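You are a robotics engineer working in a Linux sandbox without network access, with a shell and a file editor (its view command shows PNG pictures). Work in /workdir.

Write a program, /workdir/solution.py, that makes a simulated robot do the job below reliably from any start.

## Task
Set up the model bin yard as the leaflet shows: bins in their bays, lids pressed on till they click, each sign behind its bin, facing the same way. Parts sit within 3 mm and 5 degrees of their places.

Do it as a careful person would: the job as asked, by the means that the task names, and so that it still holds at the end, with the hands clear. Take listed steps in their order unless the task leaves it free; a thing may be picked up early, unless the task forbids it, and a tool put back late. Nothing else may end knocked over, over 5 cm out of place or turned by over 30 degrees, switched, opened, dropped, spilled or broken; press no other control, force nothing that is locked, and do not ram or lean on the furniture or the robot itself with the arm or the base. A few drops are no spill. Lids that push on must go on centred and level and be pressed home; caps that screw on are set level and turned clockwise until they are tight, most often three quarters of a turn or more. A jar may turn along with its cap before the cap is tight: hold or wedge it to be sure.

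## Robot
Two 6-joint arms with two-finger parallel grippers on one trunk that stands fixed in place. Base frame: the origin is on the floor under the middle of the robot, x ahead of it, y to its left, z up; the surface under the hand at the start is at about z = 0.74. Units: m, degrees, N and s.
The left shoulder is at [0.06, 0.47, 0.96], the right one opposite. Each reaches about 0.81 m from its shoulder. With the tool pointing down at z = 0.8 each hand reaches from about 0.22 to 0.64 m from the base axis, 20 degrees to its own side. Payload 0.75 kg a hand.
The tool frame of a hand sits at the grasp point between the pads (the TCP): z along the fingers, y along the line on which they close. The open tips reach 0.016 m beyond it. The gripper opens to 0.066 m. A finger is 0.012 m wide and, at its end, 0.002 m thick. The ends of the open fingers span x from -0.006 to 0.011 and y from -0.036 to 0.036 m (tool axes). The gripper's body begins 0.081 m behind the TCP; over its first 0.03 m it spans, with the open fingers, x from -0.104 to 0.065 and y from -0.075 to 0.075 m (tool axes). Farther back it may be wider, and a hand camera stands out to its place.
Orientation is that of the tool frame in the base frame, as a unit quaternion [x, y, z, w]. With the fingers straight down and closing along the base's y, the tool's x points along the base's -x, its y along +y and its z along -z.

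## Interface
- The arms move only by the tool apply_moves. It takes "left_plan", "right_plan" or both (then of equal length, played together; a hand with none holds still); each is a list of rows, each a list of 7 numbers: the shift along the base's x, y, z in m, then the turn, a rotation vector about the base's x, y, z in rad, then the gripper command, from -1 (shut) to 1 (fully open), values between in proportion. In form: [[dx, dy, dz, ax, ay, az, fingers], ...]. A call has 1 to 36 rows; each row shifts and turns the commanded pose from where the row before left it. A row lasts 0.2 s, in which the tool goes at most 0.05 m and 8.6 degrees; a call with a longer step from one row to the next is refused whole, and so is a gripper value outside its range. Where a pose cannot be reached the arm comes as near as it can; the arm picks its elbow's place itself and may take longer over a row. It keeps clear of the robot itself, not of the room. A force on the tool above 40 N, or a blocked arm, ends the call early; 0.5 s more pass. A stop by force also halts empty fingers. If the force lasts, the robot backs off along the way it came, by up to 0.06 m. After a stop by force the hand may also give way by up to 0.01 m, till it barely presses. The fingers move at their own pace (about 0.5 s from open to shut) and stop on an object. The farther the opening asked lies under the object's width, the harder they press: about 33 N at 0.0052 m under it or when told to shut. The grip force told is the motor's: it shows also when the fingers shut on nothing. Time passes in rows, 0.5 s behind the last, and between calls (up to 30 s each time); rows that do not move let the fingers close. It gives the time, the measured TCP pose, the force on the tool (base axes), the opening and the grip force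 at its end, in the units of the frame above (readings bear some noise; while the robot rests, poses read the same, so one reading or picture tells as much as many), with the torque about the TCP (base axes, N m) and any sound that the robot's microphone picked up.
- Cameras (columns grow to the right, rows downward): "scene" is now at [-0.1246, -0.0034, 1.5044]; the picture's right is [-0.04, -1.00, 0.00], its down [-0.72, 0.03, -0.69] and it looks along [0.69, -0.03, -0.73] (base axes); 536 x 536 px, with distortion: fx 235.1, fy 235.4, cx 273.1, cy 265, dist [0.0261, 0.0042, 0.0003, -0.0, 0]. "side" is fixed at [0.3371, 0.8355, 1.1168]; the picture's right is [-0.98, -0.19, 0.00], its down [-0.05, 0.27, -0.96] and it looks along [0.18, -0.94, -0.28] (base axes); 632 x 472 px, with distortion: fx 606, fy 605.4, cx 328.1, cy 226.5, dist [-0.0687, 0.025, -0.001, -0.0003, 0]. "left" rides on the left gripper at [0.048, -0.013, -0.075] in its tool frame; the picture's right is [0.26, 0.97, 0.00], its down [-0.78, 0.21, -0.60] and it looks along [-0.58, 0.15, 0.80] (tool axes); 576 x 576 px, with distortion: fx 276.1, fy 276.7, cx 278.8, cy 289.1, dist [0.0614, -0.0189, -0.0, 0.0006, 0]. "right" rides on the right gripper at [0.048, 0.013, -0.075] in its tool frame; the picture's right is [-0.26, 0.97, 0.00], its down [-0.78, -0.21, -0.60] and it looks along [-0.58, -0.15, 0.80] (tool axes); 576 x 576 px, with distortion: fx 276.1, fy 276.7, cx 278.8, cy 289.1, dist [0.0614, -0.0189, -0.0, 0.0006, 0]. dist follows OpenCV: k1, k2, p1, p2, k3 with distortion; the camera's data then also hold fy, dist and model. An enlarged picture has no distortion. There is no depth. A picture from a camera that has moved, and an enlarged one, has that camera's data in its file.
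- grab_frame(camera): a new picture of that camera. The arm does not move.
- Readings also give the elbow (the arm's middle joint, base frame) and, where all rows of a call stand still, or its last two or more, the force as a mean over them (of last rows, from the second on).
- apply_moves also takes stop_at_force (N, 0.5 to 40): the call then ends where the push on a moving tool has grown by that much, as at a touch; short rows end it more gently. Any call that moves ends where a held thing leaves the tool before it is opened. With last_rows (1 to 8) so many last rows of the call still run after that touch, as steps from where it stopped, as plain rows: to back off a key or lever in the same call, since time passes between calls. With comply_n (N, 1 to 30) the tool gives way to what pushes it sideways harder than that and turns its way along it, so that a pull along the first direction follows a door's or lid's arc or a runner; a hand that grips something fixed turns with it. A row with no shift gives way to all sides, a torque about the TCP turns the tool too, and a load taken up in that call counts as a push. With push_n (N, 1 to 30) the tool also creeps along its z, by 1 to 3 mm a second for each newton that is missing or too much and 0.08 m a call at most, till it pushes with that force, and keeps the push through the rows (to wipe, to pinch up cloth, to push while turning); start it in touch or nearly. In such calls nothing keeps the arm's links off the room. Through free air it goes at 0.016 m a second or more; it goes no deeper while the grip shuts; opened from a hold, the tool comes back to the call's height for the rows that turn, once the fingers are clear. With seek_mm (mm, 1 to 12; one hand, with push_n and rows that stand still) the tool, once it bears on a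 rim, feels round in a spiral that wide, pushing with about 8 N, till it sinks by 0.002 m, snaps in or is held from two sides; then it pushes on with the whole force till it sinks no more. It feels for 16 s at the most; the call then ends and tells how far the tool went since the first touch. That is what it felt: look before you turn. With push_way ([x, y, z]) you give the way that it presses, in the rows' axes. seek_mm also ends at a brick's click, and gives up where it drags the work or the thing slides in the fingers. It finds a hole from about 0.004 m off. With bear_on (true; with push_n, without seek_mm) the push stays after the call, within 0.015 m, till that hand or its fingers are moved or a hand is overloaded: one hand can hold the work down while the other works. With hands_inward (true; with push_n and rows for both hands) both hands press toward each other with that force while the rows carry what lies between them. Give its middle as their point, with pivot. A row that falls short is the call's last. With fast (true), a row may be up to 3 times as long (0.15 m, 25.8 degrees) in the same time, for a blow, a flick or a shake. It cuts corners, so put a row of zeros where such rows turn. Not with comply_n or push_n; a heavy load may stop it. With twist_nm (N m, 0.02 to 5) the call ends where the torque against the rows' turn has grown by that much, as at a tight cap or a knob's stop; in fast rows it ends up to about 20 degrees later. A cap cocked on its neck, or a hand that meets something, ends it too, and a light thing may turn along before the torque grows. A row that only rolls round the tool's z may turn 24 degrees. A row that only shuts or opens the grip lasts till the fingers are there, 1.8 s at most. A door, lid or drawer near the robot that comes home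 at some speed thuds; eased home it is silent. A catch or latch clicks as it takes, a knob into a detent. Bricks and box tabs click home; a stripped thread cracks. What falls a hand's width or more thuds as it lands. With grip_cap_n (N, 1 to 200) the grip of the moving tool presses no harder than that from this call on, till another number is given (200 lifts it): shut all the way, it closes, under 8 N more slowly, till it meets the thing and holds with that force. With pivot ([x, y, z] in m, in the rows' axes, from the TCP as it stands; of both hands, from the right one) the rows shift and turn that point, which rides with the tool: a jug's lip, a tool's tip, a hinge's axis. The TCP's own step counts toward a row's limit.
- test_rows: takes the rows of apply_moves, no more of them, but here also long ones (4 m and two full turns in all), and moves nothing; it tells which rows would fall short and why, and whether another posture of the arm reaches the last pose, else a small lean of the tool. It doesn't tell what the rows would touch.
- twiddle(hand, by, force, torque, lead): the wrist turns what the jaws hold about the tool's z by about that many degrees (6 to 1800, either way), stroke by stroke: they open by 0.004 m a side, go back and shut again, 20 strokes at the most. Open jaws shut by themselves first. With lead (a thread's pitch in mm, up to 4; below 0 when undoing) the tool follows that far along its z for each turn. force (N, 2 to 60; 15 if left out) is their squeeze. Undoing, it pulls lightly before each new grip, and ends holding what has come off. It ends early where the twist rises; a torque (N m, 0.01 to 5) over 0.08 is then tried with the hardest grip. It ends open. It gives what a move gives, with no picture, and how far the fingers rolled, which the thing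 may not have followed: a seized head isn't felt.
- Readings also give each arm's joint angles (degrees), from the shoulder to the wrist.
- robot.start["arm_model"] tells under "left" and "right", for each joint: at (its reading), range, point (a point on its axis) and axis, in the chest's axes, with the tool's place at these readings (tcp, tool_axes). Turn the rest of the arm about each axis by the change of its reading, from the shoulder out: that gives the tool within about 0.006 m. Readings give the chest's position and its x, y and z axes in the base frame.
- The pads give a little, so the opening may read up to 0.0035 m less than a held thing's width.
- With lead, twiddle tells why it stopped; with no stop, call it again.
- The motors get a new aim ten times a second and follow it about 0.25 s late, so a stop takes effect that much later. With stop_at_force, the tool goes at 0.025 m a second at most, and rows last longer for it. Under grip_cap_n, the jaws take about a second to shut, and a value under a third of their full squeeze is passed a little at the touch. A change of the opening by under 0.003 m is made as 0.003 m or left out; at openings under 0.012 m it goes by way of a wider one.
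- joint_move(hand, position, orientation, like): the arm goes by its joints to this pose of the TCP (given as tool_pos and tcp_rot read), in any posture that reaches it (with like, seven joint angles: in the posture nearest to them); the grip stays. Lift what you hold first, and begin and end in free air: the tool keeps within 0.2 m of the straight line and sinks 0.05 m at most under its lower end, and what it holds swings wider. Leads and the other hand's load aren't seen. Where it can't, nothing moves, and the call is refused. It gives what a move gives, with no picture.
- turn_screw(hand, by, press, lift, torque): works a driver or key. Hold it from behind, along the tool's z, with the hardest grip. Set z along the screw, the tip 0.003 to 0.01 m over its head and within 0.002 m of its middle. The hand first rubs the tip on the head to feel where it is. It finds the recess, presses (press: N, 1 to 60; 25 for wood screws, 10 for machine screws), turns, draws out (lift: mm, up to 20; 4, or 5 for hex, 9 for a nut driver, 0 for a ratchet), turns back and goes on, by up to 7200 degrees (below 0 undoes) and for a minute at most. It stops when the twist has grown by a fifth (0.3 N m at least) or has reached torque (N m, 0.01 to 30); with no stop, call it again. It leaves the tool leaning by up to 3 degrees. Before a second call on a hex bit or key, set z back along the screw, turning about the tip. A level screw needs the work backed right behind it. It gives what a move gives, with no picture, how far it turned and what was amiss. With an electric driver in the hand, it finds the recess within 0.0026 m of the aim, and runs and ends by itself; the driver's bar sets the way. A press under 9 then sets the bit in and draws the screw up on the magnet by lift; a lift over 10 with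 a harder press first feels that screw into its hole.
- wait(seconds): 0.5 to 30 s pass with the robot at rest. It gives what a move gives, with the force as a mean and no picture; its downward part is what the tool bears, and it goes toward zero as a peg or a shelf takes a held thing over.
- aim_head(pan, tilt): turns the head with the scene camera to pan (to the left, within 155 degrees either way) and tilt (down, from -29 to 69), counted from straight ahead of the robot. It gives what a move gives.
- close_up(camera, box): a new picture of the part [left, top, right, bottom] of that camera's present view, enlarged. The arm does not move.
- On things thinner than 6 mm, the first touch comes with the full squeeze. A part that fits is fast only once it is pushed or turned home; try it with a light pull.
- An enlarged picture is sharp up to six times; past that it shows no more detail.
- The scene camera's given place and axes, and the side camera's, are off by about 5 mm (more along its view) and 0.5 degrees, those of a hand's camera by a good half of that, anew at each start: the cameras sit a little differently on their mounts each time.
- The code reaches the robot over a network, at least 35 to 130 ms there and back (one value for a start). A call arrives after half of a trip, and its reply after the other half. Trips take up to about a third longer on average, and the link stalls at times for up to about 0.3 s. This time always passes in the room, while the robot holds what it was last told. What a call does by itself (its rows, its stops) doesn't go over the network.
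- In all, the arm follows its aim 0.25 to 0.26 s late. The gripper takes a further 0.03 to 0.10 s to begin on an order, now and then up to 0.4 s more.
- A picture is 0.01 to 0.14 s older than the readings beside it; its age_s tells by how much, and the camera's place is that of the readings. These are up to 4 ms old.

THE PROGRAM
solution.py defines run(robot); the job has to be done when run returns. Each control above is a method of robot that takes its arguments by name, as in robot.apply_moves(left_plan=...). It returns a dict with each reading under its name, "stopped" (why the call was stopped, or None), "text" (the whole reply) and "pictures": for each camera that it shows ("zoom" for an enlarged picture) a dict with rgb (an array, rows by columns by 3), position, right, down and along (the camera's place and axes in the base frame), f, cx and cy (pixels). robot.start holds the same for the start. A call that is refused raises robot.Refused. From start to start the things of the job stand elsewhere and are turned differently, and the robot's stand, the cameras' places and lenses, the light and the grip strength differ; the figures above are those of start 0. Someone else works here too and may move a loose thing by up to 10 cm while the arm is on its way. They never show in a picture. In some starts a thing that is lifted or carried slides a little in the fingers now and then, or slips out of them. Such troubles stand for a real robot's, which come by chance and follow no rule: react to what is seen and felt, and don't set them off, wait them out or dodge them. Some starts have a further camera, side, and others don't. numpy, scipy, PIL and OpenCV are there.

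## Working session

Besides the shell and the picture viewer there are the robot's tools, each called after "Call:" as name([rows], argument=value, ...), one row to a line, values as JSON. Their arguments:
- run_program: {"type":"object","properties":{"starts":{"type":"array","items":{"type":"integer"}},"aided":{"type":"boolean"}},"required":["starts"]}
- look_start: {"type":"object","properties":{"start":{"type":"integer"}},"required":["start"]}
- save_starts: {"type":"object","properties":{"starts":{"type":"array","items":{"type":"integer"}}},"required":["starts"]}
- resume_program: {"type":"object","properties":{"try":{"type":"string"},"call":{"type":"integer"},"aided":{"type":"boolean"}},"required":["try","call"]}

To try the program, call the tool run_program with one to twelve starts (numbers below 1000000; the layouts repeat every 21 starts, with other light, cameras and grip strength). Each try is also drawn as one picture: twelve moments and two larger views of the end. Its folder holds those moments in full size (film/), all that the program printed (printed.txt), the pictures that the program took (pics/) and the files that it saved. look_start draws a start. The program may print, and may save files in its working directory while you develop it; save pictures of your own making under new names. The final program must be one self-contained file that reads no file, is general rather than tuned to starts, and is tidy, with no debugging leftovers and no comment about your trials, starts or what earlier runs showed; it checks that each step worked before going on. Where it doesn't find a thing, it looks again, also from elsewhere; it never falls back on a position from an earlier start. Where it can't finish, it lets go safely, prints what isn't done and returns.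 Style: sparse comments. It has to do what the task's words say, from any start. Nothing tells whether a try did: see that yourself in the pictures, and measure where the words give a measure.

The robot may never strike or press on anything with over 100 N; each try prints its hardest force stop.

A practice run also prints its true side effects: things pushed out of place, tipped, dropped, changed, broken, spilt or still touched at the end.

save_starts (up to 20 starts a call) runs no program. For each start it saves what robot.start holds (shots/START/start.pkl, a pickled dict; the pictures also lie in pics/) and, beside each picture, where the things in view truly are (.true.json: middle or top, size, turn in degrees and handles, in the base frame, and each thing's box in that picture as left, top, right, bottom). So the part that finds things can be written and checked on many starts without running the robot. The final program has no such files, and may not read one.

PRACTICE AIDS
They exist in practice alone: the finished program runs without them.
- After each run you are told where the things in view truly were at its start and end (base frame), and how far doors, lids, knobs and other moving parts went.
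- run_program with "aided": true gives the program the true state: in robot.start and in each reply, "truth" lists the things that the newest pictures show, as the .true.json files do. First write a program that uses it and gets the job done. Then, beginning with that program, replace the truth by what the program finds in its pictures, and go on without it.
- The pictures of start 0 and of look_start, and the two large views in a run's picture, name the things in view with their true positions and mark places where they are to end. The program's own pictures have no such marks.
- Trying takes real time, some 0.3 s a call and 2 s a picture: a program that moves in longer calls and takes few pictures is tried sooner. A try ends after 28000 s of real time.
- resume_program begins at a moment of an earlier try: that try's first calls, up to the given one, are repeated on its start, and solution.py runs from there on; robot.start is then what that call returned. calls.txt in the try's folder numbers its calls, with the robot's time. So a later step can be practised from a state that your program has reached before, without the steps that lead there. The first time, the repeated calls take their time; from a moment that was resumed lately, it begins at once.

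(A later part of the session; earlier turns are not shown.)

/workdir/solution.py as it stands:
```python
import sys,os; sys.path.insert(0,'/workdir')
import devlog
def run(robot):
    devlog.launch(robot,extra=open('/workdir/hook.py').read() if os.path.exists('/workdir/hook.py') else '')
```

```bash
cd /workdir; grep "HOME\|TAKE\|grip\|TROUBLE\|PLACED\|LEFT\|DRAW\|drawn\|survey yellow bin" runs/035_start18/trace.txt | cut -c1-150 | head -36; sed -n '/^\[17 .*TAKE/,+22p' runs/035_start18/trace.txt | cut -c1-130
```

```text
[17 259s] survey yellow bin 0.59 err[-5.2 -5.1  1. ] yaw 3.0 tilt 0.1/86
[17 259s] survey yellow bin 0.59 err[-5.2 -5.1  1. ] yaw 3.0 tilt 0.1/86
[17 259s] HOME ['blue bin', 'red bin', 'green bin']
[17 259s] TAKE yellow bin True 20.69732108796949 [ 0.    -0.087 -0.996] 0.047
[19 269s] TROUBLE the yellow bin is not where it was 
[28 283s] survey yellow bin 0 
[28 283s] survey yellow bin 0.69 err[ 6.2 -0.3 -9.8] yaw 0.3 tilt 86.1/86
[28 283s] DRAW yellow bin left [-0.057 -0.057  0.   ] [ 0. -0. -1.] err[ 6.2 -0.3 -9.8] yaw 0.3 tilt 86.1/86
[36 326s] drawn [-5.8  7.9  2.   0.8  0.4  0.4] [-3.1  5.5  1.5]
[44 334s] survey yellow bin 0.57 err[ 3.1 -5.4  6. ] yaw 0.8 tilt 0.1/104
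[44 334s] survey yellow bin 0.58 err[ 3.2 -5.5  6. ] yaw 0.8 tilt 0.3/104
[44 334s] TAKE yellow bin True 23.76145238784416 [ 0.     0.174 -0.985] 0.047
[47 341s] TROUBLE the yellow bin is not where it was 
[56 352s] survey yellow bin 0 
[56 352s] survey yellow bin 0.53 err[ 4.7 -1.5  5.8] yaw -44.8 tilt 179.8/104
[56 352s] DRAW yellow bin left [-0.   -0.08  0.  ] [ 0. -0. -1.] err[ 4.7 -1.5  5.8] yaw -44.8 tilt 179.8/104
[59 384s] DRAW yellow bin left [-0.   -0.08  0.  ] [ 0. -0. -1.] err[ 3.7 -3.1 -0.2] yaw -136.6 tilt 162.8/104
[66 426s] drawn [ -1.3   4.1 -47.    0.3   0.1  -0.2] [-2.8  7.2  1. ]
[74 435s] survey yellow bin 0 
[74 435s] survey yellow bin 0.52 err[ 4.6 -1.3  5.8] yaw -43.3 tilt 179.8/104
[74 435s] DRAW yellow bin left [-0.   -0.08  0.  ] [ 0. -0. -1.] err[ 4.6 -1.3  5.8] yaw -43.3 tilt 179.8/104
[76 467s] DRAW yellow bin left [-0.   -0.08  0.  ] [ 0. -0. -1.] err[ 4.  -2.9 -0.9] yaw -134.4 tilt 163.2/104
[83 508s] drawn [ -1.9   4.  -47.3   0.7  -0.    0.1] [-3.   7.7  2. ]
[91 517s] survey yellow bin 0 
[91 517s] survey yellow bin 0.52 err[ 4.6 -1.4  5.9] yaw 11.4 tilt 179.9/104
[91 517s] DRAW yellow bin left [-0.   -0.08  0.  ] [ 0. -0. -1.] err[ 4.6 -1.4  5.9] yaw 11.4 tilt 179.9/104
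[93 549s] DRAW yellow bin left [-0.   -0.08  0.  ] [ 0. -0. -1.] err[ 2.4 -3.2 -0.1] yaw -143.4 tilt 159.8/104
[100 591s] drawn [ -3.2   4.6 -44.8  -0.   -0.   -0.2] [-3.1  6.9  0.6]
[108 599s] survey yellow bin 0 
[108 599s] survey yellow bin 0.51 err[ 4.5 -1.4  5.8] yaw -42.3 tilt 179.8/104
[108 599s] DRAW yellow bin left [-0.   -0.08  0.  ] [ 0. -0. -1.] err[ 4.5 -1.4  5.8] yaw -42.3 tilt 179.8/104
[110 631s] DRAW yellow bin left [-0.   -0.08  0.  ] [ 0. -0. -1.] err[ 4.2 -3.  -1.6] yaw -129.0 tilt 161.7/104
[117 673s] drawn [  0.1   5.  -47.2   0.6   0.1   0.1] [-3.2  8.1  1.8]
[125 682s] survey yellow bin 0 
[125 682s] survey yellow bin 0.52 err[ 4.4 -1.2  5.8] yaw 12.1 tilt 179.8/104
[125 682s] DRAW yellow bin left [-0.   -0.08  0.  ] [ 0. -0. -1.] err[ 4.4 -1.2  5.8] yaw 12.1 tilt 179.8/104
[17 259s] TAKE yellow bin True 20.69732108796949 [ 0.    -0.087 -0.996] 0.047
[19 269s]    yellow bin 0.3 47 0.86 [ -1.8  -1.7 -15.5   0.6   0.1  -5.3]
[19 269s]    yellow bin 0.29 63 0.72 [ 7.9 -1.5  0.3  0.4 -0.1 -5.6]
[19 269s]    yellow bin 0.32 62 0.8 [16.4  0.9  3.9  0.   0.1 -5.9]
[19 269s]    yellow bin 0.33 59 0.72 [ 7.7 -1.5  0.2  0.4  0.1 -5.8]
[19 269s]    yellow bin 0.36 65 0.91 [-10.5  -4.  -24.8  -8.3  11.   -0.6]
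[19 269s]    yellow bin 0.35 60 0.85 [-14.6  -5.6 -29.3  -7.9  12.1  -0.9]
[19 269s]    yellow bin 0.39 59 0.9 [  2.9   0.5  -7.8   9.8 -22.2  -5.8]
[19 269s]    yellow bin 0.4 63 0.75 [  8.7   0.1   0.2   7.6 -10.2  -7.5]
[19 269s] TROUBLE the yellow bin is not where it was 
[26 280s] find base 0.89
[28 283s]   base left 0.87 550 [ 0.1 -0.2 -0.1  0.   0.  -0. ] 
[28 283s]     -> err[ 0.  -3.4  0. ] yaw 0.2 tilt 0.0/0 [-0.  -0.   0.  -0.8 -0.5 -2.1]
[28 283s] mend 0.8778220451527224 661 [ 0.069  0.104  0.137 -0.002  0.005  0.017]
[28 283s] check blue bin 0.92
[28 283s] check red bin 0.91
[28 283s] check green bin 0.89
[28 283s] check blue lid 0.91
[28 283s] check yellow lid 0.9
[28 283s] check red lid 0.9
[28 283s] check green lid 0.95
[28 283s] check blue sign 0.78
[28 283s] check yellow sign 0.64
```

```bash
cd /workdir; ls; wc -l src/*.py; cat final.py; cat t/lint.py; cat build.py
```

```text
__pycache__
build.py
cal.py
core.py
dbg.py
devlog.py
ed.py
explib.py
final.py
frload.py
hook.py
hook_drop.py
hook_resume.py
kin.py
mont.py
pics
py
runs
shots
solution.py
src
start0
t
truthlib.py
wrapper.py
   98 src/a_geom.py
  269 src/b_vision.py
   96 src/c_fit.py
  147 src/d_parts.py
  192 src/e_arm.py
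  140 src/f_find.py
  261 src/g_sight.py
  289 src/h_plan.py
  432 src/i_job.py
 1924 total
"""Builds the self-contained solution.py from src/, without the debugging lines."""
import ast,glob,re
src=''.join(open(f).read() for f in sorted(glob.glob('/workdir/src/*.py')))
lines=src.split('\n'); drop=set()
def is_trace(n): return isinstance(n,ast.Expr) and isinstance(n.value,ast.Call) and getattr(n.value.func,'id','')=='trace'
for n in ast.walk(ast.parse(src)):
    if is_trace(n): drop|=set(range(n.lineno-1,n.end_lineno))
    elif isinstance(n,ast.FunctionDef) and n.name in('trace','miss'): drop|=set(range(n.lineno-3,n.end_lineno))
    elif isinstance(n,ast.Assign) and getattr(n.targets[0],'id','') in('odd','UNITS'): drop|=set(range(n.lineno-1,n.end_lineno))
    elif isinstance(n,ast.If) and all(map(is_trace,n.body)) and not n.orelse: drop|=set(range(n.lineno-1,n.end_lineno))
out='\n'.join(l for i,l in enumerate(lines) if i not in drop)
assert not re.search(r'\b(trace|miss|odd|UNITS)\b',out), re.findall(r'.*\b(?:trace|miss|odd|UNITS)\b.*',out)
compile(out,'solution.py','exec')
open('/workdir/solution.py','w').write(out); print(len(out.split('\n')),'lines')
import ast,re,collections
src=open('/workdir/solution.py').read(); tree=ast.parse(src)
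words=collections.Counter(re.findall(r'[A-Za-z_]\w*',re.sub(r'#.*|""".*?"""','',src)))
for n in ast.walk(tree):
    if isinstance(n,(ast.FunctionDef,ast.ClassDef)) and words[n.name]<2 and n.name not in('run',): print('unused def',n.name)
    if isinstance(n,ast.FunctionDef):
        st={x.id for x in ast.walk(n) if isinstance(x,ast.Name) and isinstance(x.ctx,ast.Store)}|{a.arg for a in n.args.args}
        ld={x.id for x in ast.walk(n) if isinstance(x,ast.Name) and isinstance(x.ctx,ast.Load)}
        u=st-ld-{'_'}
        if u: print('unused in',n.name,u)
st={x.attr for x in ast.walk(tree) if isinstance(x,ast.Attribute) and isinstance(x.ctx,ast.Store)}
ld={x.attr for x in ast.walk(tree) if isinstance(x,ast.Attribute) and isinstance(x.ctx,ast.Load)}
print('attrs',st-ld)
for n in tree.body:
    if isinstance(n,ast.Assign):
        for x in ast.walk(n.targets[0]):
            if isinstance(x,ast.Name) and words[x.id]<2: print('unused global',x.id)
print('long',[(i+1,len(l)) for i,l in enumerate(src.split('\n')) if len(l)>130])
print('blank runs',len(re.findall(r'\n{4,}',src)))
import glob,sys
src=''.join(open(f).read() for f in sorted(glob.glob('/workdir/src/*.py')))
open('/workdir/core.py','w').write(src)
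```

```bash
cd /workdir; cat src/i_job.py
```

```text
# ---------------------------------------------------------------- the job

# where the base has to stand for an arm to work on it
STATIONS = {'left': flat(0.325, 0.15, TABLE, -90 * DEG), 'right': flat(0.325, -0.15, TABLE, -90 * DEG)}
# upward force in N at which a part surely bears on something
BLOCKED = 20


class Job:
    def __init__(self, robot):
        self.robot = robot
        self.arms = [Arm(robot, side) for side in STATIONS]
        self.sight = Sight(robot, self.arms)
        self.base, self.parts = self.sight.base, self.sight.parts
        self.known = []

    def fly(self, arm, goal):
        if not arm.follow(pick_flight(arm, goal, self.sight.points(arm.held))):
            raise Trouble(f'the {arm.side} arm was stopped on its way')

    def park(self, *arms):
        for arm in arms:
            rest = shifted(arm.rest, -0.13 * UP) if arm.held else arm.rest
            if norm(gap(arm.tool, rest)[:3]) > 0.03:
                self.fly(arm, rest)

    def use(self, arm):
        self.park(*(other for other in self.arms if other is not arm))

    def by_distance(self, point):
        return sorted(self.arms, key=lambda arm: norm(arm.shoulder - point))

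    def lookouts(self, arm, target, height=0.93):
        return viewpoints(arm, target, height + (0.1 if arm.held else 0))

    # looking about

    def study_base(self, looks, arm=None):
        """Looks at the base from several sides."""
        if arm is None or not self.lookouts(arm, self.base.centre()):
            arm = self.by_distance(self.base.centre())[0]
        self.use(arm)
        good = 0
        for T in self.lookouts(arm, self.base.centre()):
            self.fly(arm, T)
            good += self.sight.see_base(arm, self.sight.look(arm), 25 if good else 50) is not None
            if good == looks:
                break
        if not good:
            raise Trouble('the base is not where it was')
        if good > 1 and arm not in self.known:
            self.known.append(arm)

    def search(self, thing):
        """Looks over the table with the hands' cameras, first where the thing was last."""
        targets = [np.array([x, y, TABLE]) for y in (0.45, 0.15, -0.15, -0.45) for x in (0.35, 0.6)]
        if thing.last_seen is not None:
            targets = sorted([thing.last_seen, *targets], key=lambda target: norm(target - thing.last_seen))
        for target in targets:
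            arm = self.by_distance(target)[0]
            self.use(arm)
            for T in self.lookouts(arm, target, 0.98)[:2]:
                self.fly(arm, T)
                view, hands = self.sight.look(arm), fingers_at(arm.tool, arm.width)
                if self.sight.find_base(view, hands) if thing is self.base else self.sight.find_part(view, thing, hands) > 0.5:
                    return
        raise Trouble(f'the {thing.name} is not to be seen')

    def survey(self):
        self.park(*self.arms)
        if not self.sight.find_base(self.sight.overview()):
            self.search(self.base)
        self.study_base(1 if self.known else 3)
        self.sight.mend_scene_camera()
        self.sight.find_parts()
        self.sight.map_floor()

    # gripping

    def seize(self, arm, thing, grasp):
        arm.grip(0, grip_cap_n=100)
        trace('grip', thing.name, arm.width, (gap(arm.tool, thing.T @ grasp.T) / UNITS).round(1))
        if abs(arm.width - grasp.width) > 4.5 * MM:
            self.let_go(arm, grasp.opening)
            raise Trouble(f'the fingers missed the {thing.name}')
        arm.held, arm.held_width = thing, min(arm.width, grasp.width)
        arm.in_hand, arm.held_over = inv(arm.tool) @ thing.T, False

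    def let_go(self, arm, opening):
        arm.release(opening)
        arm.travel([backed(arm.tool, 0.05)])

    def approach(self, arm, thing, grasp):
        """Brings the open hand close before the thing; False if it lies otherwise than the grasp was planned for."""
        sight, planned = self.sight, thing.T
        if abs(arm.width - grasp.opening) > 2 * MM:
            arm.grip(grasp.opening)
        self.fly(arm, backed(planned @ grasp.T, 0.05))
        for number in range(5):
            before, view = thing.T, sight.look(arm)
            if thing is self.base:
                sight.need_base(arm, view)
            elif not sight.see_loose(arm, view, thing, 0 if number else 40):
                thing.not_at.append(thing.T)
                thing.lose()
                raise Trouble(f'the {thing.name} is not where it was')
            elif not number:
                sight.see_neighbours(arm, view, thing)
            change, close = gap(planned, thing.T), backed(thing.T @ grasp.T, 0.035)
            if norm(change[:3]) > 0.018 or norm(change[3:]) > 10 * DEG or arm.margin(thing.T @ grasp.T) < 0:
                return False
            aside = at(inv(close), arm.tool[:3, 3])[:2]
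            if number and norm(gap(before, thing.T)[:3]) < 4 * MM and norm(aside) < 4.5 * MM:
                return True
            arm.settle(close, 4 * MM, 2) if number else arm.travel([close])
        raise Trouble(f'the hand does not settle before the {thing.name}')

    def clasp(self, arm, thing, grasp):
        arm.travel([thing.T @ grasp.T], 0.012)
        arm.settle(thing.T @ grasp.T, 1.5 * MM, 2)
        self.seize(arm, thing, grasp)

    # moving the base

    def bring_base(self, station):
        """Slides the base over the table to the station."""
        sight, base = self.sight, self.base
        riders = [part for part in self.parts if part.home]
        loose = [part for part in self.parts if not part.home]
        for _ in range(9):
            off = gap(base.T, station)
            trace('base off', off / UNITS)
            if norm(off[:2]) < 0.025 and abs(off[5]) < 8 * DEG:
                return
            route = slide_route(sight.space, base.T, station, max(0.6, at(base.T, base.shape.V)[:, 0].max() + 0.015))
            carried = at(inv(base.T), sight.points(base, *loose))
            arm, grasp, count = pick_slide(self.arms, route, carried, sight.points(base, *riders))
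            trace('slide', arm.side, at(grasp.T, FINGERTIP) / MM, grasp.T[:3, 2], count, len(route))
            self.use(arm)
            if arm not in self.known:
                self.study_base(3, arm)
            if self.approach(arm, base, grasp):
                self.clasp(arm, base, grasp)
                self.drag(arm, grasp, route[:count])
                self.study_base(1, arm)
        raise Trouble('the base does not come within reach')

    def drag(self, arm, grasp, route):
        sight, base = self.sight, self.base
        tip, lift = at(grasp.T, FINGERTIP), grasp.lift
        arm.brace()

        def hold(T, lag, lift):
            # with part of its weight taken off the table, the base follows the hand
            tool = T @ about(tip, np.r_[0, 0, 0, UP * lag]) @ grasp.T
            return shifted(tool, UP * lift * norm((tool[:3, 3] - arm.shoulder)[:2]) ** 2)

        try:
            arm.bear([hold(base.T, 0, lift)], 0.005)
            for stretch in np.array_split(route[1:], (len(route) + 3) // 5) + [route[-1:]]:
                off = gap(base.T @ grasp.T, arm.tool)
                lift -= 4 * max(0, off[2] - 3 * MM)
                goals = [hold(T, off[5], lift) for T in stretch]
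                if min(map(arm.margin, goals)) < -DEG or abs(off[5]) > 18 * DEG:
                    break
                free = arm.bear(goals, 0.011)
                if not sight.track_base(arm) or not free:
                    break
            arm.bear([hold(base.T, gap(base.T @ grasp.T, arm.tool)[5] / 2, 0)], 0.005)
        except Trouble as trouble:
            print(trouble)
            trace('TROUBLE', trouble)
        self.let_go(arm, grasp.opening)
        sight.forget_base()

    # placing a part

    def take(self, arm, part, grasp):
        self.clasp(arm, part, grasp)
        arm.in_hand[1, 3] -= at(inv(arm.tool), part.centre())[1]
        part.taken_from, part.not_at = arm.tool @ arm.in_hand, []
        arm.travel([shifted(arm.tool, UP * 0.033)], 0.011)
        self.sight.see_held(arm, self.sight.look(arm), spread(2, 2, 4, 3))

    def aim(self, arm, prior):
        """Looks at the base and at the held part; gives the base's pose as seen."""
        view, part = self.sight.look(arm), arm.held
        base = self.sight.need_base(arm, view)
        # close over its bin, a lid's edges are easily mixed up with the bin's
        over_bin = part.kind == 'lid' and gap(part.place(base), part.T)[2] < 0.021
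        if not (over_bin and self.sight.unmoved(arm, view, prior)):
            self.sight.see_held(arm, view, prior)
        return base

    def line_up(self, arm, part, base):
        """Brings the held part just over its place, and gives that place."""
        goal = part.place(base)
        for _ in range(4):
            above = shifted(goal @ ENTRIES[part.kind], UP * (DEPTHS[part.kind] + 0.007))
            if arm.margin(above @ inv(arm.in_hand)) < 0:
                raise Trouble(f'the place of the {part.name} is out of reach')
            arm.settle(above @ inv(arm.in_hand), 1.5 * MM, 2)
            goal = part.place(self.aim(arm, spread(1, 1, 1, 1)))
            off = gap(goal @ ENTRIES[part.kind], part.T)
            trace('above', (off / UNITS).round(1))
            if norm(off[:2]) < 3.5 * MM and norm(off[3:]) < 1.8 * DEG:
                break
        return goal

    def lower(self, arm, goal, depth, entry, feel):
        """Lowers the held part into an opening of that depth; False if it stays up on the rim."""
        def off(T):
            return gap(T, arm.tool @ arm.in_hand)

        def on_rim():
            return off(goal)[2] > depth - min(2.7 * MM, depth / 4) and not arm.held.clicked

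        for height in np.array([6, 4.5, 4, 3.5, 5, 3.5]) * MM:
            if arm.force[2] > BLOCKED or (norm(off(entry)[:2]) < 0.7 * MM and off(entry)[2] < depth + 8 * MM):
                break
            arm.nudge(shifted(entry, UP * (depth + height)) @ inv(arm.in_hand))
            trace('hover', (off(entry) / UNITS).round(1))
        for _ in range(2):
            if on_rim() and arm.force[2] < BLOCKED:
                arm.nudge(shifted(arm.tool, UP * (depth - 4.5 * MM - off(goal)[2])))
                trace('enter', (off(entry) / UNITS).round(1), arm.force)
        if on_rim() and feel:
            arm.push(7, seek_mm=5)
            trace('sought', (off(entry) / UNITS).round(1), arm.force)
        if on_rim():
            return False
        for _ in range(1 if arm.held.kind == 'lid' else 4):
            if off(goal)[2] > 1.5 * MM and arm.force[2] < 12:
                arm.nudge(shifted(goal, UP * max(0, off(goal)[2] - 9 * MM)) @ inv(arm.in_hand))
                trace('down', (off(goal) / UNITS).round(1), arm.force)
        return True

    def press(self, arm, lid, base, leeway):
        """Presses the lid, if it lies centred and level, till it clicks."""
        off = gap(lid.place(base), lid.T)
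        for newtons in (18, 24, 30) if norm(off[:2]) < leeway and norm(off[3:]) < 5 * DEG else ():
            if not lid.clicked:
                arm.push(newtons)
                trace('pressed', newtons, 'snap' * lid.clicked, (gap(lid.place(self.base.T), arm.tool @ arm.in_hand) / UNITS).round(1), arm.force)
        return lid.clicked

    def put(self, arm, part, goal):
        """Takes the held part to its place, seats it, lets go and looks whether it sits right."""
        depth, is_lid = DEPTHS[part.kind], part.kind == 'lid'
        self.fly(arm, shifted(goal, UP * (depth + 0.022)) @ inv(arm.in_hand))
        for number in range(8):
            goal = self.line_up(arm, part, self.aim(arm, spread(2, 2, 3, 2)))
            feel = number in (3, 6)
            # a lid sinks in so little that only a press tells for sure
            if self.lower(arm, goal, depth, goal @ ENTRIES[part.kind], feel) or (is_lid and feel):
                base = self.aim(arm, spread(1.5, 1.5, 2, 1))
                trace('seen', (gap(part.place(base), part.T) / UNITS).round(1))
                if self.press(arm, part, base, min(2.6 + 0.6 * number, 4) * MM) if is_lid else part.seated(base, 3 * DEG):
                    break
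            arm.travel([shifted(arm.tool, UP * (depth + 0.012 - gap(goal, arm.tool @ arm.in_hand)[2]))], 0.008)
        else:
            raise Trouble(f'the {part.name} does not go in')
        part.T = arm.tool @ arm.in_hand
        self.let_go(arm, arm.held_width + 0.012)
        self.judge(arm, part)
        trace('PLACED', part.name, part.home, (gap(part.place(self.base.T), part.T) / UNITS).round(1))

    def judge(self, arm, part):
        """Looks whether the part is done."""
        view = self.sight.look(arm)
        in_view = inv(arm.tool) @ part.T
        base = self.sight.need_base(arm, view)
        if not self.sight.see(arm, view, part, spread(2, 2, 2, 2), poses=[part.place(base), arm.tool @ in_view], sure=0.9):
            part.lose()
            raise Trouble(f'the {part.name} is not seen in its place')
        part.home = part.seated(base) and (part.clicked or part.kind != 'lid') and not part.back_to_front
        trace('judged', (gap(part.place(base), part.T) / UNITS).round(1))
        if part.home:
            part.T = part.place(self.base.T)

    def leave(self, arm, goal):
        """Sets the held part down on the table, or a sign back into its holder."""
        part = arm.held
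        depth = DEPTHS['sign'] if part.kind == 'sign' and lean_of(goal) < 20 * DEG else 0
        self.fly(arm, shifted(goal, UP * (depth + 0.02)) @ inv(arm.in_hand))
        for number in range(3):
            self.sight.see(arm, self.sight.look(arm), part, spread(2, 2, 3, 2))
            arm.settle(shifted(goal, UP * (depth + 0.007)) @ inv(arm.in_hand))
            if not depth or self.lower(arm, goal, depth, goal, number > 0):
                break
        arm.settle(shifted(goal, -UP * MM) @ inv(arm.in_hand), 1.5 * MM, 2)
        part.T = arm.tool @ arm.in_hand
        self.let_go(arm, min(OPEN, arm.held_width + 0.016))
        trace('LEFT', part.name, miss(part))

    def draw(self, part):
        """Drags a part that no grasp gets at over the table."""
        if part.kind != 'lid' and lean_of(part.T) < 30 * DEG:
            raise Trouble(f'the {part.name} cannot be taken')
        arm, touch, shift = pick_draw(self.arms, part, self.sight.space, self.sight.points(part))
        trace('DRAW', part.name, arm.side, shift, (part.T @ touch.T)[:3, 2], miss(part))
        self.use(arm)
        if self.approach(arm, part, touch):
            arm.travel([shifted(part.T @ touch.T, UP * 5 * MM)], 0.012)
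            arm.push(4)
            trace('touched', (gap(part.T @ touch.T, arm.tool) / UNITS).round(1), arm.force)
            arm.push(4, shift)
            part.T = shifted(part.T, shift)
            trace('drawn', (gap(part.T @ touch.T, arm.tool) / UNITS).round(1), arm.force)
            arm.travel([arm.raised(arm.tool, arm.tool[2, 3] + 0.04)], 0.012)
            self.survey()

    # the order of work

    def worker(self, todo):
        """The arm to go on with; the base is brought to it."""
        def effort(arm):
            off = gap(self.base.T, STATIONS[arm.side])
            ready = norm(off[:2]) < 0.035 and abs(off[5]) < 12 * DEG
            return min(norm(part.centre() - arm.shoulder) for part in todo) - 0.14 * ready, ready

        arm = min(self.arms, key=effort)
        if not effort(arm)[1]:
            self.bring_base(STATIONS[arm.side])
            self.study_base(3, arm)
        return arm

    def step(self, todo):
        """Takes one of the parts a step nearer to its place."""
        sight, arm = self.sight, self.worker(todo)
        for part in todo:
            # a sign that lies on its face is first stood back to front, and turned after that
            part.back_to_front = part.kind == 'sign' and part.T[2, 1] > 0.7
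        ways = [(*pick_grasp(arm, part, part.T, part.places(self.base.T), sight.points(part)), part) for part in todo]
        _, grasp, goal, part = top(ways)
        direct = grasp is not None
        if not direct:
            part = min(todo, key=lambda each: each.tries)
        part.tries += 1
        if part.tries > 24:
            raise Trouble(f'the {part.name} cannot be brought to its place')
        if not direct:
            points = sight.points(part)
            way = pick_stopover(arm, self.by_distance(part.centre()), part, part.places(self.base.T),
                                free_spots(arm, sight.space, points), points)
            if not way:
                return self.draw(part)
            arm, grasp, goal = way
        trace('TAKE', part.name, direct, top(ways)[0], grasp.T[:3, 2], grasp.width)
        self.use(arm)
        if arm not in self.known:
            self.study_base(3, arm)
        try:
            if self.approach(arm, part, grasp):
                off = gap(part.T, part.place(self.base.T))
                if norm(off[:3]) < 0.01 and norm(off[3:]) < 20 * DEG:
                    self.judge(arm, part)
                if not part.home:
                    self.take(arm, part, grasp)
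                    self.put(arm, part, goal) if direct else self.leave(arm, goal)
        except Trouble:
            part.failed_holds.append(grasp.T)
            raise

    def missing(self):
        """The parts of the first step that isn't done."""
        left = [part for part in self.parts if not part.home]
        return [part for part in left if part.kind == left[0].kind]

    def deliver(self, arm):
        """Deals with a part that is still in the hand after a mishap."""
        part = arm.held
        goal = part.place(self.base.T)
        if part in self.missing() and not arm.held_over and reach_for(arm, goal @ inv(arm.in_hand), 0.045) > 2:
            arm.held_over = True
            self.use(arm)
            self.put(arm, part, goal)
        else:
            self.leave(arm, part.taken_from)

    def build(self):
        for arm in self.arms:
            if arm.held:
                self.deliver(arm)
        for _ in range(40):
            todo = self.missing()
            if not todo:
                return
            seen = [part for part in todo if part.T is not None]
            self.step(seen) if seen else self.search(todo[0])

    def withdraw(self):
        """Gets the hands up and away from whatever they were at."""
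        for arm in self.arms:
            if arm.tool[2, 3] < 0.95:
                if arm.held in (None, self.base) or arm.held.clicked:
                    arm.release(max(arm.width + 0.012, 0.03))
                arm.travel([arm.raised(arm.tool, arm.tool[2, 3] + 0.04)], 0.012)

    def finish(self):
        self.withdraw()
        for arm in self.arms:
            if arm.held:
                self.leave(arm, arm.held.taken_from)
        self.park(*self.arms)

    def attempt(self, *stages):
        """Runs the stages in turn; False if anything goes wrong in one of them."""
        try:
            for stage in stages:
                stage()
        except Exception as trouble:
            print(trouble)
            trace('TROUBLE', trouble, '' if isinstance(trouble, Trouble) else 'CRASH ' + __import__('traceback').format_exc()[-900:])
            return False
        return True

    def work(self):
        for _ in range(14):
            if self.attempt(self.withdraw, self.survey):
                if not self.missing():
                    break
                self.attempt(self.build)
        any(self.attempt(self.finish) for _ in range(3))
        left = [part.name for part in self.parts if not part.home]
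        print('Not done: ' + ', '.join(left) if left else 'The bin yard is set up.')


def run(robot):
    Job(robot).work()
```

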